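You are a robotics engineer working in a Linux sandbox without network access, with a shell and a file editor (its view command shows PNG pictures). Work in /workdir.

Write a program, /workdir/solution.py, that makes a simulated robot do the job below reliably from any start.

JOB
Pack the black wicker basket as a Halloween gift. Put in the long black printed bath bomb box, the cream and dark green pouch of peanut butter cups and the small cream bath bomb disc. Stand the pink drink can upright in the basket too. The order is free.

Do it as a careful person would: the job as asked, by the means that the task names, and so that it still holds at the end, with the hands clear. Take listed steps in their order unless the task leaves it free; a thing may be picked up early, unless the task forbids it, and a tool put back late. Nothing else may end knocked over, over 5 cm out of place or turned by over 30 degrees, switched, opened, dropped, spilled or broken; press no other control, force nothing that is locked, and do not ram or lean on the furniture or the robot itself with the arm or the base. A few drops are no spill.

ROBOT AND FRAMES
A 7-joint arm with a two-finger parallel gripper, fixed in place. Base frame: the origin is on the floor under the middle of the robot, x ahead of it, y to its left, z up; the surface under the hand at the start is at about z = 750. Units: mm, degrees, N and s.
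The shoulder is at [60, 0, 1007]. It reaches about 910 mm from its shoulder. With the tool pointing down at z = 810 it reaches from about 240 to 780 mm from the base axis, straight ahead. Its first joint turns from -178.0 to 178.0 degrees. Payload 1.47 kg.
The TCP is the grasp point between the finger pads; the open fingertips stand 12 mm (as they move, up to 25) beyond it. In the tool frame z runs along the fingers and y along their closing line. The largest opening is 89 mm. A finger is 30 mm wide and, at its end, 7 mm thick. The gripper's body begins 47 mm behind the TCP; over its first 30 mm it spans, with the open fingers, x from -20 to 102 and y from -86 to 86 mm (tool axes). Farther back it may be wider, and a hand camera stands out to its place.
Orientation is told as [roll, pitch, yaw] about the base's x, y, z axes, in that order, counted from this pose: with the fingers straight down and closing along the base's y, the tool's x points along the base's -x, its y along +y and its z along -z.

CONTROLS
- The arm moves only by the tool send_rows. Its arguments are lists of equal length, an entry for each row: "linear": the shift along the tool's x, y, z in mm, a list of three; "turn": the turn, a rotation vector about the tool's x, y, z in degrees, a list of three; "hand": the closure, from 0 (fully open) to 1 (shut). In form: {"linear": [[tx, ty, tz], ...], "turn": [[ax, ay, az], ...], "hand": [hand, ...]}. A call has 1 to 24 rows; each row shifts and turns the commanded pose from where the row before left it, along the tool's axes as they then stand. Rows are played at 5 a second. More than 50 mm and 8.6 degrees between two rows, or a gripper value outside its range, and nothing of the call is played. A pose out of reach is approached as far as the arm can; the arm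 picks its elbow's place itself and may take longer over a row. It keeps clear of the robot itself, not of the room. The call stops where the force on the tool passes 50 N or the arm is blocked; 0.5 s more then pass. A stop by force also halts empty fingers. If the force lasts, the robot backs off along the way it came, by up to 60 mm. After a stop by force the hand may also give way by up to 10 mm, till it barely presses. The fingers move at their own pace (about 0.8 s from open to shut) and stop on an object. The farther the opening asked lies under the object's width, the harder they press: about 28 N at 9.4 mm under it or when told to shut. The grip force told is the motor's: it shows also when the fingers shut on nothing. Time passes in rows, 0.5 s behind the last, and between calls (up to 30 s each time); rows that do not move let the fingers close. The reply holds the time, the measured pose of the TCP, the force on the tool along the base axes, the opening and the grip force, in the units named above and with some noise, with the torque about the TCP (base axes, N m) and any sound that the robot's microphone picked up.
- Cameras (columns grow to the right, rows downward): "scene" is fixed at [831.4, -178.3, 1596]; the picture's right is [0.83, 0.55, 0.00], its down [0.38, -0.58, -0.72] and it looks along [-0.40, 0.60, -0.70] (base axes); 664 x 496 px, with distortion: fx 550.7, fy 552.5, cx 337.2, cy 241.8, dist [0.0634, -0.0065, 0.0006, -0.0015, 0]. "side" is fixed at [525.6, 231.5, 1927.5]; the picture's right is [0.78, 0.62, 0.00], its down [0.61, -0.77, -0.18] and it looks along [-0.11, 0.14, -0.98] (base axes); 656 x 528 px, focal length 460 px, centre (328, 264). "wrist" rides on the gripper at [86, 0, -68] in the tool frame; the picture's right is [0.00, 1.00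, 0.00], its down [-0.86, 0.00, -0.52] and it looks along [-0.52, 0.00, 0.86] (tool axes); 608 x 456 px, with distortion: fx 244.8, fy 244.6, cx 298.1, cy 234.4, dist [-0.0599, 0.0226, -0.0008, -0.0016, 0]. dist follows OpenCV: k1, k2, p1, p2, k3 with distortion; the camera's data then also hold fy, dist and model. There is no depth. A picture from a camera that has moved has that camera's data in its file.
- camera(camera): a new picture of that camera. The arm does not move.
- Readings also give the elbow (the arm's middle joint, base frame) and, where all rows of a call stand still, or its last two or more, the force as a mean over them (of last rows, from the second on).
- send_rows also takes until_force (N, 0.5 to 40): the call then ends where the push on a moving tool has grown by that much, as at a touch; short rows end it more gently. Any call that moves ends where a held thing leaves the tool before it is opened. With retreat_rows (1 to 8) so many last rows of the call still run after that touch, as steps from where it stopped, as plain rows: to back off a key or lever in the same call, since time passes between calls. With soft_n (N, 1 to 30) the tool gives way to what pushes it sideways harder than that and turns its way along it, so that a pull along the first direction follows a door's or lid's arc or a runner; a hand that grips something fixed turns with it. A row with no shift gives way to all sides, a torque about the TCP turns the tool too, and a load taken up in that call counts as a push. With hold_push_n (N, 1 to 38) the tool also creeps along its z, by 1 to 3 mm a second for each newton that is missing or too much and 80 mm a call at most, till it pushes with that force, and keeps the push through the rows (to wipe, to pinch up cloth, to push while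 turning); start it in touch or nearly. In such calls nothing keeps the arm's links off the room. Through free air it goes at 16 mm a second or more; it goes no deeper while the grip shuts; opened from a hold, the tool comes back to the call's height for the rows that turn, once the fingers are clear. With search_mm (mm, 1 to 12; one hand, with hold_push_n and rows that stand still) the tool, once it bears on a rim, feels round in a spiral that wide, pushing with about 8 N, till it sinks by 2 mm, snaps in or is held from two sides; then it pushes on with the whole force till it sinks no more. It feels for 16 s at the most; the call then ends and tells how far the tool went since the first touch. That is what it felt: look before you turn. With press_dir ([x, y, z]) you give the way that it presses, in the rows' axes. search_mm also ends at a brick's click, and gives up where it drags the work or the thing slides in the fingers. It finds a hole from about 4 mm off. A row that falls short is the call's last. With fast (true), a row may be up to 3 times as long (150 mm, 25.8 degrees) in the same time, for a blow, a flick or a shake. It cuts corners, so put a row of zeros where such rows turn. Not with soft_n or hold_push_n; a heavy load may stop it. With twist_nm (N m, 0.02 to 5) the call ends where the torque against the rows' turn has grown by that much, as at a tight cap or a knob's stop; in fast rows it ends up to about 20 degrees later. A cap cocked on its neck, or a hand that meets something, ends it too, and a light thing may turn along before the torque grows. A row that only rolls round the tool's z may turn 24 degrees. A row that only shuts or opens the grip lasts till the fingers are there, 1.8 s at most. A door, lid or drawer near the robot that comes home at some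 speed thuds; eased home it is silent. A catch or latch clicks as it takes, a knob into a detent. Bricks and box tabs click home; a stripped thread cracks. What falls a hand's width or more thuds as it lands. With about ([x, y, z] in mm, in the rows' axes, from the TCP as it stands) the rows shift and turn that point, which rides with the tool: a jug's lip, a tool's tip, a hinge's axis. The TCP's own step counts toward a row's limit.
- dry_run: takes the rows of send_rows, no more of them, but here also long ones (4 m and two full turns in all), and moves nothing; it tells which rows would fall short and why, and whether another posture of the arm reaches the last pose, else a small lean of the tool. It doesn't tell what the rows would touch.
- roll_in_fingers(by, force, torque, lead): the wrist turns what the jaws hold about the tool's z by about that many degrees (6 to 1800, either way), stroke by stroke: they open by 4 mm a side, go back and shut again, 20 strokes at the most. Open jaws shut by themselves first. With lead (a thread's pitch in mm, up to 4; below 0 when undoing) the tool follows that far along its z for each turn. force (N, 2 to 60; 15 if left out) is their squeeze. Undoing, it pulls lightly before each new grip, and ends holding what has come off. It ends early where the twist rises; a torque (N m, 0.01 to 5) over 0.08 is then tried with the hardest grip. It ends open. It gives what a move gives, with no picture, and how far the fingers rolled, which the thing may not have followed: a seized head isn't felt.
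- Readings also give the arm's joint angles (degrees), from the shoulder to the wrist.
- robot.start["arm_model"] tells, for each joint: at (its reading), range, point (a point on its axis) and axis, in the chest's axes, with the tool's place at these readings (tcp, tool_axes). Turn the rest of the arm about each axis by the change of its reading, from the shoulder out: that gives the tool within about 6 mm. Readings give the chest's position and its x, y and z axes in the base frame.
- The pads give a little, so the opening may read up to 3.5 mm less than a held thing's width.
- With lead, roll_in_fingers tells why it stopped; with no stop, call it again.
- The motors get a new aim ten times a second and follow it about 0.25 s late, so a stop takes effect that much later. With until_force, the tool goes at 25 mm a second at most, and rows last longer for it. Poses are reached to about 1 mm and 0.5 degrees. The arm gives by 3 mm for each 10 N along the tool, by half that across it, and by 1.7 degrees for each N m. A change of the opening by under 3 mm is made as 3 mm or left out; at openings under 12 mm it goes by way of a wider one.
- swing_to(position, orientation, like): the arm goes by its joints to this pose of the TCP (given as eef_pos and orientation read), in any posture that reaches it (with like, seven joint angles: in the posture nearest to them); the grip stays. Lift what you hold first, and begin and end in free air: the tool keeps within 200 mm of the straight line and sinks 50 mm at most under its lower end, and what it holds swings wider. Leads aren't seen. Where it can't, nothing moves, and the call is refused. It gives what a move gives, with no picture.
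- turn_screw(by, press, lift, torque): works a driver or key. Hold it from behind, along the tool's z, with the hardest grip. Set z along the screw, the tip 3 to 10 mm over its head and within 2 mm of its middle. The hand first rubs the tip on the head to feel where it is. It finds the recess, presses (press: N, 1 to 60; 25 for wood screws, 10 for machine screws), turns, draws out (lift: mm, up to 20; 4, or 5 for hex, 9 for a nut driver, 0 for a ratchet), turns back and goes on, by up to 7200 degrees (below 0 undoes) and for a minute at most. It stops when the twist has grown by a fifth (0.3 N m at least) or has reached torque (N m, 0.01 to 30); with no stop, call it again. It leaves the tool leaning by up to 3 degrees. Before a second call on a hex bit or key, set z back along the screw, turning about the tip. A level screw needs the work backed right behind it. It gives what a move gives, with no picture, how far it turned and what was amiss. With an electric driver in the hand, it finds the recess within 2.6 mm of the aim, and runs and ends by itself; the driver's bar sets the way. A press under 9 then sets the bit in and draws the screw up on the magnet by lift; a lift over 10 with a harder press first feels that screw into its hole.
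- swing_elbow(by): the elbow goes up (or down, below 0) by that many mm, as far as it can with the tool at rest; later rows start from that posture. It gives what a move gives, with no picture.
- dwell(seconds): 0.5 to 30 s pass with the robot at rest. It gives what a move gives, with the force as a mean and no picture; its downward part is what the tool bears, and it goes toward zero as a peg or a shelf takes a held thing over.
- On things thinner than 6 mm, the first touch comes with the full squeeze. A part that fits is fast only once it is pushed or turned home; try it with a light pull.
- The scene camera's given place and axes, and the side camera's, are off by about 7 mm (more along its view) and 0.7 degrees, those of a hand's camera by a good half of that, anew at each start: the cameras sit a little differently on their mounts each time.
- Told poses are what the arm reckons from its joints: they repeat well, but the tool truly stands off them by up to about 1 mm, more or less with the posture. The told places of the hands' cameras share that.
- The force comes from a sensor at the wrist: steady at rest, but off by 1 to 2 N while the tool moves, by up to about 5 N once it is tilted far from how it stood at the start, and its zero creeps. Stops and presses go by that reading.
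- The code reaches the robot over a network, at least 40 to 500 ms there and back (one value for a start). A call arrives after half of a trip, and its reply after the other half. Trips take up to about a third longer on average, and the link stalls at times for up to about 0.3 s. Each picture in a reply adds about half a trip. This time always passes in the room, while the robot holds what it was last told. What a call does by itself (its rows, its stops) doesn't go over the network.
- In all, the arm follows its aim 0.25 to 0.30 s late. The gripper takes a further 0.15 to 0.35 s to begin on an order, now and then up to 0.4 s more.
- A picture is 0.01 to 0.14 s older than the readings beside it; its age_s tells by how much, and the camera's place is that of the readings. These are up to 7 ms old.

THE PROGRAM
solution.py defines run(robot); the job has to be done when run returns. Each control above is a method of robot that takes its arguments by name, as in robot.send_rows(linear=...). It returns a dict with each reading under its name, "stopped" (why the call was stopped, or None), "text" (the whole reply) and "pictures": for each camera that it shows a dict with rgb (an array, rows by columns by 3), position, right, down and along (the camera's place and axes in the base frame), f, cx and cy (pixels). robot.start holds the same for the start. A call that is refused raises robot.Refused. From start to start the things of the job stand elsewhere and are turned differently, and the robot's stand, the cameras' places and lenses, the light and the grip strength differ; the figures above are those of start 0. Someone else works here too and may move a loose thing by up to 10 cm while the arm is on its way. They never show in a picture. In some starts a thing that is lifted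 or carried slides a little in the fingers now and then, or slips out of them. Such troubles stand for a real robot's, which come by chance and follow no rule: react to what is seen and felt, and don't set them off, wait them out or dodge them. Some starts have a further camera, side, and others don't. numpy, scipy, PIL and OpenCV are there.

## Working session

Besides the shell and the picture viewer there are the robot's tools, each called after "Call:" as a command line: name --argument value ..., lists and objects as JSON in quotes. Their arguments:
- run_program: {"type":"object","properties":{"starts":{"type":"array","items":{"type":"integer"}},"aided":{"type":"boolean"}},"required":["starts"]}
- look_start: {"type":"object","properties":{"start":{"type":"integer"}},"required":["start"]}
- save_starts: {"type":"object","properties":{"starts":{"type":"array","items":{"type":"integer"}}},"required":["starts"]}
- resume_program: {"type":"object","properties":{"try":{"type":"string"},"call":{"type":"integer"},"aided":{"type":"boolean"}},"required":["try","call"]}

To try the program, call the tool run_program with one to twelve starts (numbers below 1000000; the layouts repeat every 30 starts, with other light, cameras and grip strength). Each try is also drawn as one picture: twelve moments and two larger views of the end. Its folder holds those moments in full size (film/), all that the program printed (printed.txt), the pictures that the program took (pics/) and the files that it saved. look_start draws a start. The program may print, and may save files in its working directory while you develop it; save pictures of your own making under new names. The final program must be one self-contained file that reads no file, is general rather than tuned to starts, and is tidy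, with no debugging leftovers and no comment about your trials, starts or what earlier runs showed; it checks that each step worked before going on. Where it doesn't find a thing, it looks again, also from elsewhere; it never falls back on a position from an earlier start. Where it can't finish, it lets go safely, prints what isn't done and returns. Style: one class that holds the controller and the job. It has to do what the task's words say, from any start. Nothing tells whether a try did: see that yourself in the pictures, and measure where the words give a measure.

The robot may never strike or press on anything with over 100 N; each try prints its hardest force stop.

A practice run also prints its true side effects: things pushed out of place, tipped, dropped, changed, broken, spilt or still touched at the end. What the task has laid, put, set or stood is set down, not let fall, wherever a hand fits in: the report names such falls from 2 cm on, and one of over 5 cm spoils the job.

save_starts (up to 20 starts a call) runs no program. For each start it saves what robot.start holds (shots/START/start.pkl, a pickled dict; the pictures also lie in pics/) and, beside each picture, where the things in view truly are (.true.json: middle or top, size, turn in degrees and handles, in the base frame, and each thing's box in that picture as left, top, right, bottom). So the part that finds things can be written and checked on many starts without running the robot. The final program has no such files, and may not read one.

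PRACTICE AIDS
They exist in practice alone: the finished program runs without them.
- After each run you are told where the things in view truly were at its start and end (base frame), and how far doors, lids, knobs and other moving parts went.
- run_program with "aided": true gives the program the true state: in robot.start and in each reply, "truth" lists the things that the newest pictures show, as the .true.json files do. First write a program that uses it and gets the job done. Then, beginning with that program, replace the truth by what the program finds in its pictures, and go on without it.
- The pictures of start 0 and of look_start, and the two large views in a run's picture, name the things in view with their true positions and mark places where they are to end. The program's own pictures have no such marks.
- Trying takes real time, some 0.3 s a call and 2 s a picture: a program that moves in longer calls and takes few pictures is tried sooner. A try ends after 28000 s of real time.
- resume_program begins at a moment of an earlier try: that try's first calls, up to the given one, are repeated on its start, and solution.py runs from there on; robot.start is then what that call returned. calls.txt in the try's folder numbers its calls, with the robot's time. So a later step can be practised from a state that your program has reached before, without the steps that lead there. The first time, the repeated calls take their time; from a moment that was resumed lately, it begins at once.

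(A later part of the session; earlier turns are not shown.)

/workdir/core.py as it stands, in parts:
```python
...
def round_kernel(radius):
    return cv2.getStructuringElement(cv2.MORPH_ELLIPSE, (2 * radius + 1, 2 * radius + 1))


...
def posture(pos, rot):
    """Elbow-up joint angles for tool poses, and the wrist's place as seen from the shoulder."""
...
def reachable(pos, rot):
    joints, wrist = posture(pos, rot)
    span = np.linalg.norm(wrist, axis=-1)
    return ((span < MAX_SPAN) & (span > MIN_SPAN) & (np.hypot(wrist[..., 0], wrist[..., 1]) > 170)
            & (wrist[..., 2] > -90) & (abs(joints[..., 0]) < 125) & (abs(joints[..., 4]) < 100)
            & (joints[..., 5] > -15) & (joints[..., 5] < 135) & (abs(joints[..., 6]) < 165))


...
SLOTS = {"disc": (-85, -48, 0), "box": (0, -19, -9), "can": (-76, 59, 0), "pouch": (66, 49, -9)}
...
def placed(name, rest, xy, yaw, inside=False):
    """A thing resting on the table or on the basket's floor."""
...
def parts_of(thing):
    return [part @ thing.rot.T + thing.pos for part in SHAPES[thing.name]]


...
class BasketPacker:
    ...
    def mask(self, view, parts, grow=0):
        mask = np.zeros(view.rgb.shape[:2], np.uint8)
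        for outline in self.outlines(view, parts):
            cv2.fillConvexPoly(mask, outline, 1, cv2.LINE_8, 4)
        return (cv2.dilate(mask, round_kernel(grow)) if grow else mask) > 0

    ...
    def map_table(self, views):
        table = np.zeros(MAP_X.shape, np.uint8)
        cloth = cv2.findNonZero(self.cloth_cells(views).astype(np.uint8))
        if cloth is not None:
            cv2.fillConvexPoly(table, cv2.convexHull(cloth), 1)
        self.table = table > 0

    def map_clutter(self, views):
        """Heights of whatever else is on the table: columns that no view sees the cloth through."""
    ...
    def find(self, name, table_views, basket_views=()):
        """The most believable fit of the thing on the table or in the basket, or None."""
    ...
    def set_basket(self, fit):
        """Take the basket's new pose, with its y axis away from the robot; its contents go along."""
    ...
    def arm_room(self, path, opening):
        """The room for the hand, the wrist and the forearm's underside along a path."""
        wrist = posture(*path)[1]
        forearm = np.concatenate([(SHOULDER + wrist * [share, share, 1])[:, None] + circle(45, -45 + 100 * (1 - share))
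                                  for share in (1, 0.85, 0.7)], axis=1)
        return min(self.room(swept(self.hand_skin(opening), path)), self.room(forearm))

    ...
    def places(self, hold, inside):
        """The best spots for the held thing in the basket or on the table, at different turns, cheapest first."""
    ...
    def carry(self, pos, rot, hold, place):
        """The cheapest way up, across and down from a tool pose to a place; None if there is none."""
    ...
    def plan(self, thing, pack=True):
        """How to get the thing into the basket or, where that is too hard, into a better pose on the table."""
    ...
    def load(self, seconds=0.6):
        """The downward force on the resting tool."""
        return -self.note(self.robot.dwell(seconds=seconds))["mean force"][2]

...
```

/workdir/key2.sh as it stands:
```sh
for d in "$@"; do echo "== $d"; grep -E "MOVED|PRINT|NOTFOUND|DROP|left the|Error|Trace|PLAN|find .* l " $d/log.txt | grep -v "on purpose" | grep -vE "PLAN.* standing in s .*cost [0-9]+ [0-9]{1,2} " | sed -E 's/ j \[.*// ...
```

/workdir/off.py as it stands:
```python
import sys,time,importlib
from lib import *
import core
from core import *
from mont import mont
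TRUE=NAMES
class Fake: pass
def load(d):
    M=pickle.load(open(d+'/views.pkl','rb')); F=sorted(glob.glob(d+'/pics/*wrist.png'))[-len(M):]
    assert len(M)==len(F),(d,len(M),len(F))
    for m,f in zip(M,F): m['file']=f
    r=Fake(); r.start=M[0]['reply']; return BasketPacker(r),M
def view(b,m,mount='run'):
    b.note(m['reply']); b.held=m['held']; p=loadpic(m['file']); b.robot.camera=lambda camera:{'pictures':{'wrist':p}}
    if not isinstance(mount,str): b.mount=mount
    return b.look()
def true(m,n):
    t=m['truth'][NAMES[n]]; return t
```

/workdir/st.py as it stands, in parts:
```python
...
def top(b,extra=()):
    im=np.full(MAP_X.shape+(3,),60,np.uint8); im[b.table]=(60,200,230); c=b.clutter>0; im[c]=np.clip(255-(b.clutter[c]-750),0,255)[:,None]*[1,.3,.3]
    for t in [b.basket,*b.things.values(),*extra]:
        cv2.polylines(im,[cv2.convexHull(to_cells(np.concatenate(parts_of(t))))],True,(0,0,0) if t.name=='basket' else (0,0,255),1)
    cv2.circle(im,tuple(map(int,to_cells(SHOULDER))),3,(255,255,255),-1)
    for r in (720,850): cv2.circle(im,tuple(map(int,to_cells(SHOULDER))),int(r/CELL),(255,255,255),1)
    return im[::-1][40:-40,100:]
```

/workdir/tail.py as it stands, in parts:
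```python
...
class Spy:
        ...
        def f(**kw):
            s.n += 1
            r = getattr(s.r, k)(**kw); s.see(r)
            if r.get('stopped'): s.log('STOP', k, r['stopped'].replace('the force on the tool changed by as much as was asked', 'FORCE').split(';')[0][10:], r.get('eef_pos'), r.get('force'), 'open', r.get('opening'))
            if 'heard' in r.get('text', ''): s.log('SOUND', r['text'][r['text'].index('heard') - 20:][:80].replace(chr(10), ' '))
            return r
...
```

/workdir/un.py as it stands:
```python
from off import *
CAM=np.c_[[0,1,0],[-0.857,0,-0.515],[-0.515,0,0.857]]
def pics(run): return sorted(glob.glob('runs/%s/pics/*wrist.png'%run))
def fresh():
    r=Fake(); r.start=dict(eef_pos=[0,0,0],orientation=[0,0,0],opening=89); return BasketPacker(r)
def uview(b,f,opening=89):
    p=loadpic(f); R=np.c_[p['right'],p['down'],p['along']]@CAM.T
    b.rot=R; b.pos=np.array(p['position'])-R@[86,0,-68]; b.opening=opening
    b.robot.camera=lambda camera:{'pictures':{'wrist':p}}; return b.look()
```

Call:
run_program --starts '[341,337,343,328,364,322,357,375,309,351,386,355]' --aided true

```text
start 341: the program ran to its end; ended at 411 s after 201 calls; force stops 0; side effects: none; picture: runs/056_start341/film.png
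truly, at the start (base frame, mm): black bath bomb box middle [637.0, -456.0, 804.0], turned 132.0 degrees; boo basket middle [279.0, -308.0, 846.0], turned 45.0 degrees; pouch of peanut butter cups middle [99.0, -744.0, 847.0], turned 135.0 degrees; drink can middle [551.0, -214.0, 807.0], turned -14.0 degrees; basket top [279.0, -308.0, 756.0], turned 45.0 degrees; bath bomb disc middle [523.0, 51.0, 773.0], turned 76.0 degrees
truly, at the end (base frame, mm): black bath bomb box middle [270.0, -294.0, 810.0], turned -144.0 degrees; boo basket middle [279.0, -308.0, 846.0], turned 45.0 degrees; pouch of peanut butter cups middle [263.0, -388.0, 850.0]; drink can middle [373.0, -297.0, 813.0], turned 47.0 degrees; basket top [279.0, -308.0, 756.0], turned 45.0 degrees; bath bomb disc middle [289.0, -207.0, 764.0], turned -29.0 degrees; bath bomb box flap middle [167.0, -368.0, 809.0], turned to 0.0 degrees (shut 0.0, open 150.0)
truly, parts that move: bath bomb box flap turns from 0 (shut) to 150 (open) degrees: 0 at the start, 0 to 0 on the way, 0 at the end; ink pad lid turns from 0 (shut) to 180 (open) degrees: 180 at the start, 180 to 180 on the way, 180 at the end; pumpkin lamp button slides from 0 (shut) to 2 (open) mm: -0 at the start, -0 to -0 on the way, -0 at the end
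Setback: stopped in row 9: the held thing left the tool; the commanded pose is now the mea
Setback: the bath bomb disc is not where it was.
The basket is packed.

start 337: the program ran to its end; ended at 282 s after 128 calls; force stops 0; side effects: none; picture: runs/056_start337/film.png
truly, at the start (base frame, mm): black bath bomb box middle [691.0, 482.0, 804.0], turned 91.0 degrees; boo basket middle [414.0, 244.0, 846.0], turned 135.0 degrees; pouch of peanut butter cups middle [772.0, 64.0, 847.0], turned -172.0 degrees; drink can middle [83.0, 416.0, 807.0], turned 108.0 degrees; basket top [414.0, 244.0, 756.0], turned 135.0 degrees; bath bomb disc middle [105.0, 546.0, 773.0], turned -100.0 degrees
truly, at the end (base frame, mm): black bath bomb box middle [401.0, 231.0, 810.0], turned -53.0 degrees; boo basket middle [414.0, 244.0, 846.0], turned 135.0 degrees; pouch of peanut butter cups middle [495.0, 239.0, 848.0]; drink can middle [414.0, 330.0, 813.0], turned 49.0 degrees; basket top [414.0, 244.0, 756.0], turned 135.0 degrees; bath bomb disc middle [322.0, 260.0, 779.0], turned 143.0 degrees
truly, parts that move: ink pad lid turns from 0 (shut) to 180 (open) degrees: 180 at the start, 180 to 180 on the way, 180 at the end; kitchen scale tare button slides from 0 (shut) to 2 (open) mm: -0 at the start, -0 to -0 on the way, -0 at the end; bath bomb box flap turns from 0 (shut) to 150 (open) degrees: 0 at the start, 0 to 0 on the way, 0 at the end; pumpkin lamp button slides from 0 (shut) to 2 (open) mm: -0 at the start, -0 to -0 on the way, -0 at the end
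The basket is packed.

start 343: the program ran to its end; ended at 392 s after 167 calls; force stops 0; side effects: none; picture: runs/056_start343/film.png
truly, at the start (base frame, mm): black bath bomb box middle [843.0, -163.0, 804.0], turned -14.0 degrees; boo basket middle [515.0, -70.0, 846.0], turned 90.0 degrees; pouch of peanut butter cups middle [576.0, -316.0, 847.0], turned 174.0 degrees; drink can middle [762.0, 232.0, 807.0], turned 173.0 degrees; basket top [515.0, -70.0, 756.0], turned 90.0 degrees; bath bomb disc middle [438.0, 402.0, 773.0], turned 180.0 degrees
truly, at the end (base frame, mm): black bath bomb box middle [494.0, -76.0, 810.0], turned -99.0 degrees; boo basket middle [515.0, -70.0, 846.0], turned 90.0 degrees; pouch of peanut butter cups middle [569.0, -144.0, 851.0]; drink can middle [568.0, -3.0, 813.0], turned -53.0 degrees; basket top [515.0, -70.0, 756.0], turned 90.0 degrees; bath bomb disc middle [451.0, 14.0, 779.0], turned 180.0 degrees
truly, parts that move: ink pad lid turns from 0 (shut) to 180 (open) degrees: 180 at the start, 180 to 180 on the way, 180 at the end; bath bomb box flap turns from 0 (shut) to 150 (open) degrees: 0 at the start, 0 to 0 on the way, 0 at the end
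Setback: stopped in row 9: the held thing left the tool; the commanded pose is now the mea
The basket is packed.

start 328: the program ran to its end; ended at 272 s after 127 calls; force stops 0; side effects: none; picture: runs/056_start328/film.png
truly, at the start (base frame, mm): black bath bomb box middle [585.0, 540.0, 804.0], turned -14.0 degrees; boo basket middle [414.0, 315.0, 846.0], turned 135.0 degrees; pouch of peanut butter cups middle [830.0, 231.0, 847.0], turned -169.0 degrees; drink can middle [230.0, 583.0, 807.0], turned 16.0 degrees; basket top [414.0, 315.0, 756.0], turned 135.0 degrees; bath bomb disc middle [133.0, 614.0, 773.0], turned 64.0 degrees
truly, at the end (base frame, mm): black bath bomb box middle [398.0, 306.0, 810.0], turned 126.0 degrees; boo basket middle [414.0, 315.0, 846.0], turned 135.0 degrees; pouch of peanut butter cups middle [489.0, 317.0, 847.0]; drink can middle [407.0, 405.0, 813.0], turned -14.0 degrees; basket top [414.0, 315.0, 756.0], turned 135.0 degrees; bath bomb disc middle [313.0, 338.0, 779.0], turned -120.0 degrees; bath bomb box flap middle [323.0, 408.0, 809.0], turned to 0.0 degrees (shut 0.0, open 150.0)
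truly, parts that move: bath bomb box flap turns from 0 (shut) to 150 (open) degrees: 0 at the start, 0 to 0 on the way, 0 at the end; ink pad lid turns from 0 (shut) to 180 (open) degrees: 180 at the start, 180 to 180 on the way, 180 at the end; kitchen scale tare button slides from 0 (shut) to 2 (open) mm: -0 at the start, -0 to -0 on the way, -0 at the end; pumpkin lamp button slides from 0 (shut) to 2 (open) mm: -0 at the start, -0 to -0 on the way, -0 at the end
The basket is packed.

start 364: the program ran to its end; ended at 383 s after 193 calls; force stops 0; side effects: none; picture: runs/056_start364/film.png
truly, at the start (base frame, mm): black bath bomb box middle [678.0, 507.0, 804.0], turned 47.0 degrees; boo basket middle [414.0, 244.0, 846.0], turned 135.0 degrees; pouch of peanut butter cups middle [818.0, 149.0, 847.0], turned 75.0 degrees; drink can middle [349.0, 580.0, 807.0], turned -73.0 degrees; basket top [414.0, 244.0, 756.0], turned 135.0 degrees; bath bomb disc middle [174.0, 468.0, 773.0], turned -77.0 degrees
truly, at the end (base frame, mm): black bath bomb box middle [381.0, 252.0, 812.0], turned 124.0 degrees; boo basket middle [414.0, 244.0, 846.0], turned 135.0 degrees; pouch of peanut butter cups middle [509.0, 187.0, 848.0]; drink can middle [412.0, 334.0, 813.0], turned -90.0 degrees; basket top [414.0, 244.0, 756.0], turned 135.0 degrees; bath bomb disc middle [263.0, 275.0, 764.0], turned -87.0 degrees; bath bomb box flap middle [309.0, 356.0, 811.0], turned to -0.0 degrees (shut 0.0, open 150.0)
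truly, parts that move: ink pad lid turns from 0 (shut) to 180 (open) degrees: 180 at the start, 180 to 180 on the way, 180 at the end; bath bomb box flap turns from 0 (shut) to 150 (open) degrees: 0 at the start, 0 to 0 on the way, -0 at the end
Setback: the drink can is not where it was.
Setback: the drink can is not seen where it was put.
The basket is packed.

start 322: the program ran to its end; ended at 335 s after 158 calls; force stops 0; side effects: none; picture: runs/056_start322/film.png
truly, at the start (base frame, mm): black bath bomb box middle [832.0, -59.0, 804.0], turned 135.0 degrees; boo basket middle [415.0, -120.0, 846.0], turned 90.0 degrees; pouch of peanut butter cups middle [512.0, -436.0, 847.0], turned 87.0 degrees; drink can middle [743.0, 125.0, 807.0], turned -53.0 degrees; basket top [415.0, -120.0, 756.0], turned 90.0 degrees; bath bomb disc middle [352.0, 228.0, 773.0], turned 119.0 degrees
truly, at the end (base frame, mm): black bath bomb box middle [398.0, -113.0, 810.0], turned 81.0 degrees; boo basket middle [415.0, -120.0, 846.0], turned 90.0 degrees; pouch of peanut butter cups middle [463.0, -190.0, 846.0]; drink can middle [476.0, -53.0, 813.0], turned -84.0 degrees; basket top [415.0, -120.0, 756.0], turned 90.0 degrees; bath bomb disc middle [361.0, -49.0, 779.0], turned 91.0 degrees; bath bomb box flap middle [418.0, 12.0, 809.0], turned to 0.0 degrees (shut 0.0, open 150.0)
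truly, parts that move: bath bomb box flap turns from 0 (shut) to 150 (open) degrees: 0 at the start, 0 to 0 on the way, 0 at the end; ink pad lid turns from 0 (shut) to 180 (open) degrees: 180 at the start, 180 to 180 on the way, 180 at the end
Setback: the drink can is not where it was.
The basket is packed.

start 357: the program ran to its end; ended at 965 s after 506 calls; force stops 0; side effects: none; picture: runs/056_start357/film.png
truly, at the start (base frame, mm): black bath bomb box middle [696.0, 176.0, 804.0], turned -114.0 degrees; boo basket middle [415.0, 80.0, 846.0], turned 90.0 degrees; pouch of peanut butter cups middle [571.0, -294.0, 847.0], turned 21.0 degrees; drink can middle [461.0, 367.0, 807.0], turned -90.0 degrees; basket top [415.0, 80.0, 756.0], turned 90.0 degrees; bath bomb disc middle [593.0, 356.0, 773.0], turned -44.0 degrees
truly, at the end (base frame, mm): black bath bomb box middle [397.0, 65.0, 810.0], turned -100.0 degrees; boo basket middle [416.0, 74.0, 846.0], turned 89.0 degrees; pouch of peanut butter cups middle [454.0, 7.0, 843.0]; drink can middle [476.0, 132.0, 813.0], turned -137.0 degrees; basket top [416.0, 74.0, 756.0], turned 89.0 degrees; bath bomb disc middle [357.0, 154.0, 764.0], turned -150.0 degrees; bath bomb box flap middle [374.0, -60.0, 809.0], turned to -0.0 degrees (shut 0.0, open 150.0)
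truly, parts that move: bath bomb box flap turns from 0 (shut) to 150 (open) degrees: 0 at the start, 0 to 0 on the way, -0 at the end; pumpkin lamp button slides from 0 (shut) to 2 (open) mm: -0 at the start, -0 to -0 on the way, -0 at the end; ink pad lid turns from 0 (shut) to 180 (open) degrees: 180 at the start, 180 to 180 on the way, 180 at the end
Setback: stopped in row 7: the held thing left the tool; the commanded pose is now the mea
Setback: the bath bomb box had to be moved on the table first.
Setback: stopped in row 12: the held thing left the tool; the commanded pose is now the me
Setback: stopped in row 15: the held thing left the tool; the commanded pose is now the me
Setback: stopped in row 4: the held thing left the tool; the commanded pose is now the mea
Setback: the drink can had to be moved on the table first.
Setback: the drink can had to be moved on the table first.
Setback: stopped in row 5: the held thing left the tool; the commanded pose is now the mea
Setback: the drink can had to be moved on the table first.
The basket is packed.

start 375: the program ran to its end; ended at 282 s after 125 calls; force stops 0; side effects: none; picture: runs/056_start375/film.png
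truly, at the start (base frame, mm): black bath bomb box middle [576.0, -562.0, 804.0], turned -114.0 degrees; boo basket middle [279.0, -308.0, 846.0], turned 45.0 degrees; pouch of peanut butter cups middle [127.0, -750.0, 847.0], turned 95.0 degrees; drink can middle [467.0, 6.0, 807.0], turned 123.0 degrees; basket top [279.0, -308.0, 756.0], turned 45.0 degrees; bath bomb disc middle [414.0, -62.0, 773.0], turned -154.0 degrees
truly, at the end (base frame, mm): black bath bomb box middle [265.0, -290.0, 810.0], turned 37.0 degrees; boo basket middle [279.0, -308.0, 846.0], turned 45.0 degrees; pouch of peanut butter cups middle [263.0, -382.0, 850.0]; drink can middle [367.0, -296.0, 813.0], turned 78.0 degrees; basket top [279.0, -308.0, 756.0], turned 45.0 degrees; bath bomb disc middle [318.0, -202.0, 779.0], turned 45.0 degrees; bath bomb box flap middle [367.0, -215.0, 809.0], turned to 0.0 degrees (shut 0.0, open 150.0)
truly, parts that move: bath bomb box flap turns from 0 (shut) to 150 (open) degrees: 0 at the start, 0 to 0 on the way, 0 at the end; ink pad lid turns from 0 (shut) to 180 (open) degrees: 180 at the start, 180 to 180 on the way, 180 at the end; pumpkin lamp button slides from 0 (shut) to 2 (open) mm: -0 at the start, -0 to -0 on the way, -0 at the end
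The basket is packed.

start 309: the program ran to its end; ended at 273 s after 126 calls; force stops 0; side effects: none; picture: runs/056_start309/film.png
truly, at the start (base frame, mm): black bath bomb box middle [657.0, -483.0, 804.0], turned 49.0 degrees; boo basket middle [350.0, -237.0, 846.0], turned 45.0 degrees; pouch of peanut butter cups middle [184.0, -627.0, 847.0], turned 175.0 degrees; drink can middle [711.0, -135.0, 807.0], turned 10.0 degrees; basket top [350.0, -237.0, 756.0], turned 45.0 degrees; bath bomb disc middle [466.0, 22.0, 773.0], turned 152.0 degrees
truly, at the end (base frame, mm): black bath bomb box middle [344.0, -225.0, 810.0], turned 36.0 degrees; boo basket middle [350.0, -237.0, 846.0], turned 45.0 degrees; pouch of peanut butter cups middle [347.0, -328.0, 845.0]; drink can middle [437.0, -236.0, 813.0], turned -50.0 degrees; basket top [350.0, -237.0, 756.0], turned 45.0 degrees; bath bomb disc middle [364.0, -150.0, 779.0], turned 43.0 degrees; bath bomb box flap middle [446.0, -151.0, 809.0], turned to 0.0 degrees (shut 0.0, open 150.0)
truly, parts that move: bath bomb box flap turns from 0 (shut) to 150 (open) degrees: 0 at the start, 0 to 0 on the way, 0 at the end; pumpkin lamp button slides from 0 (shut) to 2 (open) mm: -0 at the start, -0 to -0 on the way, -0 at the end; ink pad lid turns from 0 (shut) to 180 (open) degrees: 180 at the start, 180 to 180 on the way, 180 at the end
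The basket is packed.

start 351: the program ran to its end; ended at 337 s after 165 calls; force stops 0; side effects: none; picture: runs/056_start351/film.png
truly, at the start (base frame, mm): black bath bomb box middle [628.0, -604.0, 804.0], turned -179.0 degrees; boo basket middle [350.0, -449.0, 846.0], turned 45.0 degrees; pouch of peanut butter cups middle [211.0, -751.0, 847.0], turned 53.0 degrees; drink can middle [641.0, -365.0, 807.0], turned -158.0 degrees; basket top [350.0, -449.0, 756.0], turned 45.0 degrees; bath bomb disc middle [566.0, -144.0, 773.0], turned 177.0 degrees
truly, at the end (base frame, mm): black bath bomb box middle [338.0, -439.0, 810.0], turned -144.0 degrees; boo basket middle [350.0, -449.0, 846.0], turned 45.0 degrees; pouch of peanut butter cups middle [370.0, -524.0, 844.0]; drink can middle [440.0, -445.0, 813.0], turned -107.0 degrees; basket top [350.0, -449.0, 756.0], turned 45.0 degrees; bath bomb disc middle [370.0, -342.0, 779.0], turned 135.0 degrees; bath bomb box flap middle [236.0, -513.0, 809.0], turned to -0.0 degrees (shut 0.0, open 150.0)
truly, parts that move: bath bomb box flap turns from 0 (shut) to 150 (open) degrees: 0 at the start, 0 to 0 on the way, -0 at the end; ink pad lid turns from 0 (shut) to 180 (open) degrees: 180 at the start, 180 to 180 on the way, 180 at the end
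Setback: stopped in row 4: the held thing left the tool; the commanded pose is now the mea
The basket is packed.

start 386: the program ran to its end; ended at 517 s after 251 calls; force stops 0; side effects: none; picture: runs/056_start386/film.png
truly, at the start (base frame, mm): black bath bomb box middle [603.0, 513.0, 804.0], turned -84.0 degrees; boo basket middle [414.0, 244.0, 846.0], turned 135.0 degrees; pouch of peanut butter cups middle [750.0, 77.0, 847.0], turned -19.0 degrees; drink can middle [231.0, 480.0, 807.0], turned -148.0 degrees; basket top [414.0, 244.0, 756.0], turned 135.0 degrees; bath bomb disc middle [149.0, 558.0, 773.0], turned 153.0 degrees
truly, at the end (base frame, mm): black bath bomb box middle [402.0, 227.0, 810.0], turned -54.0 degrees; boo basket middle [414.0, 244.0, 846.0], turned 135.0 degrees; pouch of peanut butter cups middle [497.0, 235.0, 848.0]; drink can middle [409.0, 322.0, 813.0], turned -157.0 degrees; basket top [414.0, 244.0, 756.0], turned 135.0 degrees; bath bomb disc middle [323.0, 253.0, 779.0], turned -14.0 degrees; bath bomb box flap middle [477.0, 124.0, 809.0], turned to 0.0 degrees (shut 0.0, open 150.0)
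truly, parts that move: bath bomb box flap turns from 0 (shut) to 150 (open) degrees: 0 at the start, 0 to 0 on the way, 0 at the end; ink pad lid turns from 0 (shut) to 180 (open) degrees: 180 at the start, 180 to 180 on the way, 180 at the end; kitchen scale tare button slides from 0 (shut) to 2 (open) mm: -0 at the start, -0 to -0 on the way, -0 at the end
Setback: there is no way to set the bath bomb disc down.
Setback: there is no way to set the bath bomb disc down.
Setback: there is no way to set the bath bomb disc down.
The basket is packed.

start 355: the program ran to its end; ended at 278 s after 124 calls; force stops 0; side effects: none; picture: runs/056_start355/film.png
truly, at the start (base frame, mm): black bath bomb box middle [660.0, 538.0, 804.0], turned 30.0 degrees; boo basket middle [414.0, 315.0, 846.0], turned 135.0 degrees; pouch of peanut butter cups middle [707.0, 178.0, 847.0], turned 83.0 degrees; drink can middle [421.0, 742.0, 807.0], turned 102.0 degrees; basket top [414.0, 315.0, 756.0], turned 135.0 degrees; bath bomb disc middle [216.0, 512.0, 773.0], turned -39.0 degrees
truly, at the end (base frame, mm): black bath bomb box middle [400.0, 308.0, 810.0], turned 126.0 degrees; boo basket middle [414.0, 315.0, 846.0], turned 135.0 degrees; pouch of peanut butter cups middle [491.0, 298.0, 851.0]; drink can middle [409.0, 400.0, 813.0], turned 75.0 degrees; basket top [414.0, 315.0, 756.0], turned 135.0 degrees; bath bomb disc middle [307.0, 336.0, 779.0], turned -135.0 degrees; bath bomb box flap middle [325.0, 410.0, 809.0], turned to 0.0 degrees (shut 0.0, open 150.0)
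truly, parts that move: ink pad lid turns from 0 (shut) to 180 (open) degrees: 180 at the start, 180 to 180 on the way, 180 at the end; bath bomb box flap turns from 0 (shut) to 150 (open) degrees: 0 at the start, 0 to 0 on the way, 0 at the end; pumpkin lamp button slides from 0 (shut) to 2 (open) mm: -0 at the start, -0 to -0 on the way, -0 at the end
The basket is packed.
```

```bash
cd /workdir; sh key2.sh runs/056_start341 runs/056_start364 runs/056_start386; grep -vE "unmoved|last |find (basket|pouch|box)" runs/056_start364/log.txt | sed -E 's/ bare.*ERR/ ERR/; s/\.0\b//g; s/ +/ /g; s/ j \[[^]]*\]//' | cut -c1-170 | awk -F'[][ ]' '$2>=105 && $2<=165'
```

```text
== runs/056_start341
34 STOP send_rows row 9: the held thing left the tool [469.2, -73.4, 860.7] [0, 0.2, -0.1] open 0
34 stopped in row 9: the held thing left the tool
63 find disc l [457. -31.] y0 q0.88-0.02 ERR [ 0. -2.] yaw -60 tilt 90 z 758 belief 0.86
63 PLAN disc lying in l z [-17. 0.] w 50 room 58 cost 7 25
68 MOVED bath bomb disc [457, -29, 758] 60 -> [423, -71, 758] 61 90
70 the bath bomb disc is not where it was.
98 find disc l [420. -76.] y0 q0.89-0.01 ERR [ 1. -1.] yaw -61 tilt 90 z 758 belief 0.87
98 PLAN disc lying in l z [-22. -13.] w 50 room 31 cost 13 31
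201 The basket is packed.
== runs/056_start364
73 MOVED drink can [349, 580, 807] -73 -> [378, 610, 807] -74 0
74 MOVED drink can [378, 610, 807] -74 -> [388, 622, 807] -75 0
74 the drink can is not where it was.
144 MOVED black bath bomb box [409, 238, 810] 126 -> [401, 232, 810] 122 0
160 MOVED black bath bomb box [400, 231, 810] 122 -> [396, 228, 811] 122 6
162 MOVED bath bomb disc [307, 266, 779] -135 -> [292, 257, 779] -150 0
164 MOVED bath bomb disc [291, 256, 780] -152 -> [284, 253, 779] -154 0
165 MOVED bath bomb disc [284, 253, 779] -154 -> [263, 275, 764] -87 90
166 the drink can is not seen where it was put.
193 The basket is packed.
== runs/056_start386
56 there is no way to set the bath bomb disc down.
99 there is no way to set the bath bomb disc down.
251 The basket is packed.
[106 223s] refit 1 can s [388. 623.] y0 q0.58-0.21 ERR [0. 1.] yaw 75 tilt 0 z 807 shift 1 turn 0
[112 231s] open_to 0 tcp [388.3 623.3 836. ] open 65.3 gf 28 | at [388, 622, 808] tilt 0 slide [-1.5 0.3 -0. ]
[112 231s] LOW 42:77 182:25 192:190
[116 239s] load 3.5 1028.9
[116 239s] lower tcp [ 410.7 335.5 1028.9] open 65.3 gf 28 | at [410, 334, 1000] tilt 0 slide [-1.8 0.5 0.8]
[118 249s] STOP send_rows row 18: FORCE [411.2, 334.2, 842.2] [-0.4, -0.4, -2.1] open 65.3
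[119 251s] open_to 80 tcp [411.7 334.5 842.3] open 79.5 gf 0 | at [411, 334, 813] tilt 0 slide [-1.5 -0.1 1.4]
[126 264s] refit 2 basket s [412. 243.] y315 q0.93-0.22 ERR [-0.4 -1.8] yaw 0 tilt 0 z 846 shift 0 turn 0
[126 264s] refit 2 can s in [414. 337.] y345 q0.41-0.20 ERR [1.9 3.7] yaw 75 tilt 0 z 813 shift 3 turn 0
[126 264s] PLAN pouch standing in s z [ 56. -10.] w 2 room 98 cost 50 72 1s
[130 272s] refit 1 pouch s [814. 155.] y78 q0.85-0.21 ERR [5.4 5.6] yaw 3 tilt 0 z 847 shift 5 turn -2
[132 275s] refit 1 pouch s [816. 164.] y80 q0.74-0.20 ERR [14.6 4.7] yaw 5 tilt 0 z 847 shift 14 turn 1
[136 280s] open_to 0 tcp [807.1 151.3 927. ] open 1.7 gf 25 | at [815, 151, 846] tilt None slide [1.4 7.3 2.8]
[136 280s] LOW 73:104 93:13 163:13 203:13 253:191
[141 291s] load 2.9 1181.3
[141 291s] lower tcp [ 494.1 230.2 1181.3] open 1.7 gf 24 | at [503, 222, 1097] tilt None slide [ 7.4 -0.8 11. ]
[144 306s] MOVED black bath bomb box [409, 238, 810] 126 -> [401, 232, 810] 122 0 tcp [493.6, 231.2, 923.4]
[144 306s] open_to 89 tcp [493.6 231.2 923.4] open 88.8 gf 0 | at [481, 203, 850] tilt None slide [12.8 28.5 1.6]
[146 309s] load 2 940.6
[147 312s] load 2 940.6
[148 314s] load 2 940.6
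[151 318s] load 2.2 940.6
[152 321s] load 2.2 940.7
[153 322s] load 2.1 940.7
[156 327s] load 1.4 940.9
[158 330s] load 1.6 959.2
[159 333s] load 1.5 959.2
[160 334s] MOVED black bath bomb box [400, 231, 810] 122 -> [396, 228, 811] 122 6 tcp [493.1, 232.7, 977.1]
[161 336s] load 0.8 976.6
[161 336s] after tcp [493.1 232.7 976.6] open 88.8 gf 0 | at [463, 199, 838] tilt None [0.8, 0.1, -0.7]
[162 338s] MOVED black bath bomb box [393, 226, 812] 122 -> [374, 234, 813] 116 22 tcp [492.9, 232.4, 1130]
[162 338s] MOVED bath bomb disc [307, 266, 779] -135 -> [292, 257, 779] -150 0 tcp [492.9, 232.4, 1130]
[164 339s] MOVED black bath bomb box [370, 237, 813] 119 -> [366, 231, 812] 128 10 tcp [441.4, 214.6, 1130]
[164 339s] MOVED bath bomb disc [291, 256, 780] -152 -> [284, 253, 779] -154 0 tcp [441.4, 214.6, 1130]
[165 344s] MOVED black bath bomb box [366, 231, 812] 128 -> [381, 252, 812] 124 26 tcp [384.1, 270.7, 1129.6]
[165 344s] MOVED bath bomb disc [284, 253, 779] -154 -> [263, 275, 764] -87 90 tcp [384.1, 270.7, 1129.6]
```

```bash
cd /workdir; grep -E "PLAN|PRINT|MOVED|left the|LOW|find can|lower|open_to 0" runs/056_start357/log.txt | sed -E 's/ bare.*ERR/ ERR/; s/\.0\b//g; s/ +/ /g; s/ j \[[^]]*\]//; s/ next.*//; s/; the comm.*//' | cut -c1-130
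```

```text
[22 29s] find can s [461. 365.] y0 q0.77-0.08 ERR [ 0. -2.] yaw -90 tilt 0 z 807 belief 0.69
[22 29s] PLAN disc standing in s z [0. 9.] w 50 room 45 cost 3 18 2s
[32 60s] open_to 0 tcp [591.7 356. 781.6] open 50 gf 28 | at [593, 357, 773] tilt 0 slide [1.7 0.3 1. ]
[32 60s] LOW 50:26 150:23 190:46 240:209
[34 63s] STOP send_rows row 7: the held thing left the tool [560.8, 322.6, 932.5] [0.4, 0.1, 0.2] open 27.4
[34 63s] PRINT Setback: stopped in row 7: the held thing left the tool
[63 108s] find can s [460. 365.] y0 q0.77-0.07 ERR [-1. -2.] yaw -90 tilt 0 z 807 belief 0.82
[63 108s] PLAN box standing TABLE s z [0. 0.] w 36 room 66 cost 5 85 6s
[73 134s] open_to 0 tcp [697.8 171.3 830.6] open 35.3 gf 28 | at [699, 174, 804] tilt 0 slide [2.9 0.1 0.6]
[73 134s] LOW 82:38
[76 140s] lower tcp [733.4 158.8 932.7] open 35.3 gf 28 | at [736, 161, 906] tilt 0 slide [ 3.3 -0. 0.7]
[80 150s] PRINT Setback: the bath bomb box had to be moved on the table first.
[108 194s] find can s [460. 368.] y0 q0.73-0.12 ERR [-1. 1.] yaw -90 tilt 0 z 807 belief 0.73
[108 194s] PLAN disc lying in l z [ 12. -12.] w 50 room 80 cost 17 40 16s
[118 231s] open_to 0 tcp [706.3 309.4 778.4] open 49.7 gf 28 | at [708, 309, 758] tilt 90 slide [-1.2 0.9 0.8]
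[118 231s] LOW 40:52 100:15 110:15 130:15 190:75 210:15 240:196
[120 236s] STOP send_rows row 12: the held thing left the tool [614.9, 272.3, 926.2] [-0.3, 0.3, -0.2] open 21.2
[120 236s] SOUND ], [0, 0, 1]] heard: thud stopped in row 12: the held thing left the tool;
[120 236s] PRINT Setback: stopped in row 12: the held thing left the tool
[149 280s] find can s [460. 366.] y0 q0.79-0.11 ERR [-1. -1.] yaw -90 tilt 0 z 807 belief 0.79
[149 280s] PLAN can standing in s z [0. 0.] w 66 room 30 cost 0 34 10s
[159 310s] open_to 0 tcp [459.8 366.3 835. ] open 65.2 gf 28 | at [461, 367, 807] tilt 0 slide [1.2 0.3 0.5]
[159 310s] LOW 81:27 231:13 241:188
[161 315s] MOVED boo basket [414, 80, 846] 90 -> [416, 74, 846] 89 0 tcp [473.9, 304.9, 1075.4]
[161 315s] MOVED bath bomb disc [565, 277, 758] -123 -> [717, 197, 758] -63 90 tcp [473.9, 304.9, 1075.4]
[161 315s] STOP send_rows row 15: the held thing left the tool [473.9, 304.9, 1075.4] [0.2, 0.1, -0.1] open 49.3
[161 315s] SOUND ], [0, 0, 1]] heard: thud stopped in row 15: the held thing left the tool;
[161 315s] PRINT Setback: stopped in row 15: the held thing left the tool
[190 358s] find can l [570. 309.] y165 q0.80-0.09 ERR [2.7 1.2] yaw -89 tilt 90 z 783 belief 0.71
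[190 358s] PLAN box standing TABLE s z [0. 0.] w 36 room 98 cost 3 96 5s
[200 382s] open_to 0 tcp [740.7 159.9 829.9] open 35.6 gf 28 | at [743, 161, 805] tilt 0 slide [ 2.6 0.6 -1.1]
[200 382s] LOW 93:85
[203 387s] lower tcp [747.8 79.2 933. ] open 35.3 gf 28 | at [750, 80, 902] tilt 1 slide [ 2.2 -0. 5. ]
[204 391s] STOP send_rows row 4: the held thing left the tool [760.8, 79.1, 882.5] [0, -0.7, 1.2] open 0
[204 391s] PRINT Setback: stopped in row 4: the held thing left the tool
[233 434s] find can l [571. 307.] y165 q0.80-0.09 ERR [1.7 2.2] yaw -89 tilt 90 z 783 belief 0.71
[233 434s] PLAN disc lying in l z [ -0. -17.] w 50 room 58 cost 14 29 8s
[243 462s] open_to 0 tcp [716.9 194.7 777.5] open 50 gf 28 | at [716, 197, 758] tilt 90 slide [ 2.2 -0.8 -0.8]
[243 462s] LOW 43:64 113:22 153:22 193:259
[248 471s] lower tcp [352.3 153.1 969.9] open 49.7 gf 27 | at [356, 154, 949] tilt 90 slide [ 3.8 -1. 0.4]
[258 497s] PLAN box standing in s z [0. 0.] w 36 room 98 cost 1 25 1s
[268 512s] open_to 0 tcp [760.5 82.5 830.5] open 35.3 gf 28 | at [762, 83, 804] tilt 0 slide [ 1.7 -0. 0.5]
[268 512s] LOW 192:328
[272 520s] lower tcp [ 396.6 63. 1023.6] open 35.3 gf 28 | at [397, 65, 983] tilt 0 slide [ 2.1 0.2 14.6]
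[283 546s] PLAN press can [ 88.9 -23.8 35. ] 28 cost 288 [ 0. 0. -1.] 9s
[291 574s] PRINT Setback: the drink can had to be moved on the table first.
[319 617s] find can l [657. 283.] y163 q0.79-0.07 ERR [1.1 1.7] yaw 89 tilt 90 z 783 belief 0.71
[319 617s] PLAN can lying TABLE l z [0. 0.] w 66 room 44 cost 204 295 2s
[329 637s] open_to 0 tcp [657.6 283.2 785.3] open 64.8 gf 27 | at [659, 283, 783] tilt 90 slide [ 1.4 -0.2 0.3]
[329 637s] LOW 35:44
[332 644s] lower tcp [702.5 279.3 840.3] open 64.8 gf 28 | at [703, 278, 838] tilt 90 slide [ 1.4 -0.2 0.3]
[336 653s] PRINT Setback: the drink can had to be moved on the table first.
[364 696s] find can l [700. 278.] y98 q0.61-0.03 ERR [2.2 1.4] yaw 88 tilt 90 z 783 belief 0.58
[364 696s] PLAN can lying TABLE s z [-57. -0.] w 66 room 66 cost 41 108 2s
[374 715s] open_to 0 tcp [709.8 252.3 786.1] open 65.2 gf 28 | at [703, 277, 783] tilt 90 slide [ 2.3 -0.1 3. ]
[374 715s] LOW 78:16
[376 719s] STOP send_rows row 5: the held thing left the tool [713.7, 254.3, 843.9] [-0.8, -0.7, 10.8] open 2.2
[376 719s] PRINT Setback: stopped in row 5: the held thing left the tool
[378 722s] STOP send_rows row 4: the held thing left the tool [711.1, 254.8, 870.3] [0.3, -0.4, -0.3] open 0
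[406 764s] find can l [696. 270.] y104 q0.64-0.04 ERR [-0.9 1.7] yaw -90 tilt 90 z 783 belief 0.61
[406 764s] PLAN can lying TABLE s z [-57. 0.] w 66 room 66 cost 42 115 4s
[416 786s] open_to 0 tcp [706.7 247. 785.4] open 65.2 gf 28 | at [699, 272, 783] tilt 90 slide [3.2 0.9 2.7]
[416 786s] LOW 79:10
[420 798s] lower tcp [718.1 263.5 884.9] open 65.2 gf 28 | at [720, 262, 859] tilt 0 slide [2.9 0.1 2.7]
[425 808s] PRINT Setback: the drink can had to be moved on the table first.
[453 853s] find can s [721. 259.] y0 q0.67-0.03 ERR [ 0. -2.] yaw -59 tilt 0 z 807 belief 0.76
[453 853s] PLAN can standing in s z [33. 9.] w 66 room 78 cost 11 40 4s
[463 875s] open_to 0 tcp [720.3 261. 834.4] open 65.5 gf 28 | at [721, 261, 807] tilt 0 slide [0.9 0.1 0.2]
[463 875s] LOW 44:115 194:161
[467 883s] lower tcp [ 475.1 133.3 1026. ] open 65.5 gf 28 | at [476, 133, 999] tilt 1 slide [ 1. 0.3 -0.2]
[477 908s] PLAN pouch standing in s z [0. 0.] w 2 room 98 cost 5 21 1s
[487 923s] open_to 0 tcp [ 571.7 -294.1 927.4] open 1.1 gf 25 | at [572, -296, 846] tilt None slide [-0.4 1.6 1.9]
[487 923s] LOW 43:113 203:26 233:25 253:167
[491 931s] lower tcp [ 464.4 6.1 1181. ] open 1.4 gf 24 | at [466, 2, 1069] tilt None slide [-3. 2.9 32.5]
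[506 965s] PRINT The basket is packed.
```

```bash
cd /workdir; grep -vE "unmoved|last |find (basket|pouch|box|can)" runs/056_start386/log.txt | sed -E 's/ bare.*ERR/ ERR/; s/\.0\b//g; s/ +/ /g' | cut -c1-170 | sed -n 1,24p; sed -n 84,104p runs/050_start205/calls.txt | tr '\n' ';'; cat > t_s1.py <<'E'
from st import *
np.set_printoptions(precision=1,suppress=True)
b,M=load('runs/056_start386'); b.mount=M[-1]['mount']; V=[view(b,m) for m in M[:10]]; b.map_table(V); b.set_basket(b.find('basket',V))
for n in SLOTS: b.things[n]=b.find(n,V)
b.map_clutter(V); pickle.dump((b.table,b.clutter,b.basket,b.things,b.last_seen),open('cache/386.pkl','wb'))
t=b.things['disc']; g=b.plan(t); print(t.pos,g.pos,g.total,g.room,g.inside, posture(g.pos,g.rot)[0])
m=M[12]; print(m['n'],m['pos']); del b.things['disc']
for pos,rot in ((g.pos,g.rot),(m['pos'],m['rot'])):
    print('arm room here',b.arm_room((pos[None],rot[None]),g.hold.width),reachable(pos,rot),posture(pos,rot)[0])
    for p in b.places(g.hold,True): print(round(p.cost), b.carry(pos,rot,g.hold,p).cost, reachable(p.pos,p.rot), posture(p.pos,p.rot)[0])
cv2.imwrite('v/a.png',cv2.resize(top(b,[t]),None,fx=1.5,fy=1.5))
E
python3 t_s1.py
```

```text
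[22 28s] find disc s [151. 558.] y152 q0.67-0.11 ERR [-1.6 -1.2] yaw -1 tilt 0 z 773 belief 0.56 next 0.02 standing [-187.7 820.5]
[22 28s] PLAN can standing in s z [22. 13.] w 66 room 23 cost 13 56 j [ 73. 12. 0. 129. -20. 29. 59.] 43s
[26 65s] refit 1 can s [232. 479.] y0 q0.66-0.00 ERR [ 1. -1.] yaw -32 tilt 0 z 807 shift 0 turn 0
[32 74s] open_to 0 tcp [231.8 479.7 835.7] open 66 gf 28 j [ 73. 12. -1. 129. -21. 29. 60.] | at [231, 480, 807] tilt 0 slide [-0.9 -0.6 1. ]
[32 74s] LOW 120:24 240:215
[36 82s] load 3.3 1076.9
[36 82s] lower tcp [ 408.4 321.2 1076.9] open 65.6 gf 27 j [ 56. -12. -9. 115. -11. 64. 36.] | at [408, 322, 1047] tilt 0 slide [-0.8 -0.9 2.3]
[38 94s] STOP send_rows row 17: FORCE [409.2, 321.9, 844.1] [-0.4, -0.1, -1.7] open 65.2
[39 95s] open_to 80 tcp [409.2 321.9 844.2] open 80 gf 0 j [ 56. 5. -12. 138. -15. 25. 42.] | at [409, 322, 813] tilt 0 slide [-1.1 -0.1 3.5]
[46 108s] refit 2 basket s [413. 242.] y315 q0.96-0.27 ERR [ 0.6 -2.6] yaw 0 tilt 0 z 846 shift 0 turn 0
[46 108s] refit 2 can s in [411. 325.] y345 q0.44-0.12 ERR [0.8 3.2] yaw -38 tilt 0 z 813 shift 4 turn 0
[46 108s] PLAN disc standing in s z [ -0. -17.] w 50 room 23 cost 44 73 j [ 81. 28. 0. 115. -7. 27. -155.] 5s
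[50 120s] refit 1 disc s [149. 559.] y164 q0.23-0.12 ERR [ 0.2 -0.9] yaw 11 tilt 0 z 773 shift 2 turn 11
[56 128s] open_to 0 tcp [149. 559.2 781.6] open 51.6 gf 28 j [ 76. 28. 5. 115. -7. 27. -167.] | at [148, 558, 773] tilt 0 slide [1.5 0.6 0.9]
[56 128s] PRINT Setback: there is no way to set the bath bomb disc down.
[58 132s] STOP send_rows row 1: FORCE [149.2, 559.9, 781.6] [-0.2, -0.3, 0.7] open 51.6
[59 133s] open_to 64 tcp [149.2 558.9 781.6] open 64 gf 0 j [ 76. 28. 6. 115. -8. 27. -167.] | at [148, 558, 773] tilt 0 slide [1.3 0.9 0.9]
[89 185s] refit 2 basket s [413. 241.] y315 q0.96-0.27 ERR [ 1.4 -3.3] yaw 0 tilt 0 z 846 shift 1 turn 0
[89 185s] refit 2 can s in [411. 325.] y345 q0.44-0.12 ERR [1.2 3.2] yaw -38 tilt 0 z 813 shift 5 turn 0
[89 185s] find disc s [150. 559.] y152 q0.63-0.07 ERR [-1.5 -1.7] yaw -1 tilt 0 z 773 belief 0.67 next 0.06 standing [-212.9 803.1]
[89 185s] PLAN disc standing in s z [ -0. -17.] w 50 room 23 cost 43 73 j [ 81. 28. 0. 115. -7. 27. -155.] 2s
[93 200s] refit 1 disc s [149. 559.] y168 q0.28-0.13 ERR [-0.9 -1.1] yaw 15 tilt 0 z 773 shift 1 turn 16
[99 209s] open_to 0 tcp [149.4 558.8 780.7] open 51.1 gf 27 j [ 70. 28. 11. 116. -13. 27. -168.] | at [149, 558, 774] tilt 0 slide [ 0.7 0.2 -0.9]
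[99 209s] PRINT Setback: there is no way to set the bath bomb disc down.
84 178.9 s dwell;85 183.7 s send_rows;86 185.7 s send_rows;87 188.7 s swing_to;88 188.9 s camera;89 189.2 s camera;90 191.9 s swing_to;91 192.1 s camera;92 194.2 s swing_to;93 194.4 s camera;94 200.0 s send_rows;95 200.2 s camera;96 200.6 s camera;97 203.1 s send_rows;98 204.1 s send_rows;99 208.2 s swing_to;100 208.4 s camera;101 208.8 s camera;102 211.5 s swing_to;103 211.7 s camera;104 213.6 s swing_to;[151.  558.3 773.5] [151.  558.3 783. ] 182.38457817347245 6.0 True [ 79.8  30.1   0.  109.3   5.4  37.  -46.6]
30 [232.2 479.8 835.5]
arm room here 12.0 True [ 79.8  30.1   0.  109.3   5.4  37.  -46.6]
39 7.199999999999999 True [ 47.3   2.7   0.  148.1  -9.5  29.9 100.7]
42 7.199999999999999 True [ 35.2  13.2   0.  134.1   8.6  31.2 -76.7]
43 7.199999999999999 True [ 34.9  13.    0.  134.1   8.8  32.8 -92.1]
44 27.2 True [ 38.   13.5   0.  133.   -8.4  34.5 105.1]
arm room here 0.0 True [ 72.7  12.5   0.  128.7 -20.   29.2  59. ]
39 inf True [ 47.3   2.7   0.  148.1  -9.5  29.9 100.7]
42 inf True [ 35.2  13.2   0.  134.1   8.6  31.2 -76.7]
43 inf True [ 34.9  13.    0.  134.1   8.8  32.8 -92.1]
44 inf True [ 38.   13.5   0.  133.   -8.4  34.5 105.1]
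```

```bash
cd /workdir; cat > t_c1.py <<'E'
from un import *
np.set_printoptions(precision=2,suppress=True,linewidth=200)
for run in '050_start211 056_start364 056_start343 056_start341 056_start386 056_start322 056_start309 050_start214'.split():
    b,M=load('runs/'+run); b.mount=M[-1]['mount']; V=[view(b,m) for m in M[:10]]; T=M[9]['truth']
    px=np.concatenate([v.rgb[cv2.erode(np.uint8((v.cloth>0.3)&v.free),round_kernel(3))>0] for v in V]).astype(float)
    o=run+' cloth '+str(np.median(px,0))+' G/R by R:'
    for lo,hi in ((100,150),(150,190),(190,220),(220,240),(240,250),(250,256)):
        s=px[(px[:,0]>=lo)&(px[:,0]<hi)]; o+=' %.2f(%d%%)'%(np.median(s[:,1]/s[:,0]) if len(s) else 0,100*len(s)/len(px))
    print(o)
    t=T[NAMES['disc']]; d=placed('disc','standing',t['centre'],t['yaw'])
    px=np.concatenate([v.rgb[(cv2.erode(np.uint8(b.mask(v,parts_of(d))),round_kernel(2))>0)&v.free] for v in V]).astype(float)
    px=px[np.argsort(px[:,2]/px[:,1])]
    print('   disc',*['%s g%.2f b%.2f |'%(m.astype(int),m[1]/m[0],m[2]/m[1]) for s in np.array_split(px,5) for m in [np.median(s,0)]])
E
python3 t_c1.py
```

```text
050_start211 cloth [253. 211.  36.] G/R by R: 0.74(2%) 0.78(4%) 0.78(5%) 0.79(8%) 0.81(19%) 0.87(60%)
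   disc [180 136  51] g0.76 b0.38 | [217 175 107] g0.81 b0.61 | [245 217 165] g0.89 b0.76 | [255 243 205] g0.95 b0.84 | [255 251 234] g0.98 b0.93 |
056_start364 cloth [232. 200.  41.] G/R by R: 0.77(3%) 0.80(6%) 0.81(8%) 0.86(59%) 0.89(20%) 0.89(1%)
   disc [168 142  86] g0.84 b0.61 | [214 188 139] g0.88 b0.74 | [240 229 198] g0.95 b0.86 | [243 237 219] g0.98 b0.92 | [243 242 230] g1.00 b0.95 |
056_start343 cloth [231. 202.  30.] G/R by R: 0.83(3%) 0.85(6%) 0.86(15%) 0.87(42%) 0.89(17%) 0.92(14%)
   disc [209 189 143] g0.90 b0.76 | [241 226 183] g0.94 b0.81 | [251 248 219] g0.99 b0.88 | [255 255 241] g1.00 b0.95 | [255 255 254] g1.00 b1.00 |
056_start341 cloth [221. 174.   7.] G/R by R: 0.78(5%) 0.79(7%) 0.79(33%) 0.79(31%) 0.79(12%) 0.80(8%)
   disc [195 159  96] g0.82 b0.60 | [213 178 120] g0.83 b0.67 | [247 221 168] g0.89 b0.76 | [255 236 189] g0.93 b0.80 | [255 246 201] g0.96 b0.82 |
056_start386 cloth [219. 173.   6.] G/R by R: 0.77(6%) 0.79(12%) 0.79(31%) 0.80(33%) 0.81(13%) 0.81(1%)
   disc [139 105  51] g0.76 b0.49 | [216 189 148] g0.88 b0.78 | [240 220 184] g0.92 b0.84 | [245 231 198] g0.94 b0.86 | [248 236 206] g0.95 b0.87 |
056_start322 cloth [191. 138.   6.] G/R by R: 0.71(9%) 0.72(36%) 0.72(47%) 0.72(4%) 0.75(0%) 0.00(0%)
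   disc [141 100  60] g0.71 b0.60 | [166 126  81] g0.76 b0.64 | [176 136  95] g0.77 b0.70 | [196 156 118] g0.80 b0.76 | [221 182 145] g0.82 b0.80 |
056_start309 cloth [155. 133.  13.] G/R by R: 0.86(37%) 0.86(53%) 0.86(6%) 0.95(0%) 0.90(0%) 0.00(0%)
   disc [119  66  17] g0.55 b0.26 | [116 108  81] g0.93 b0.75 | [156 150 122] g0.96 b0.81 | [164 161 137] g0.98 b0.85 | [168 165 144] g0.98 b0.87 |
050_start214 cloth [199. 161.  20.] G/R by R: 0.79(5%) 0.81(28%) 0.81(49%) 0.81(16%) 0.81(0%) 0.00(0%)
   disc [133 111  76] g0.83 b0.68 | [170 146 111] g0.86 b0.76 | [204 183 147] g0.90 b0.80 | [213 195 163] g0.92 b0.84 | [216 197 169] g0.91 b0.86 |
```

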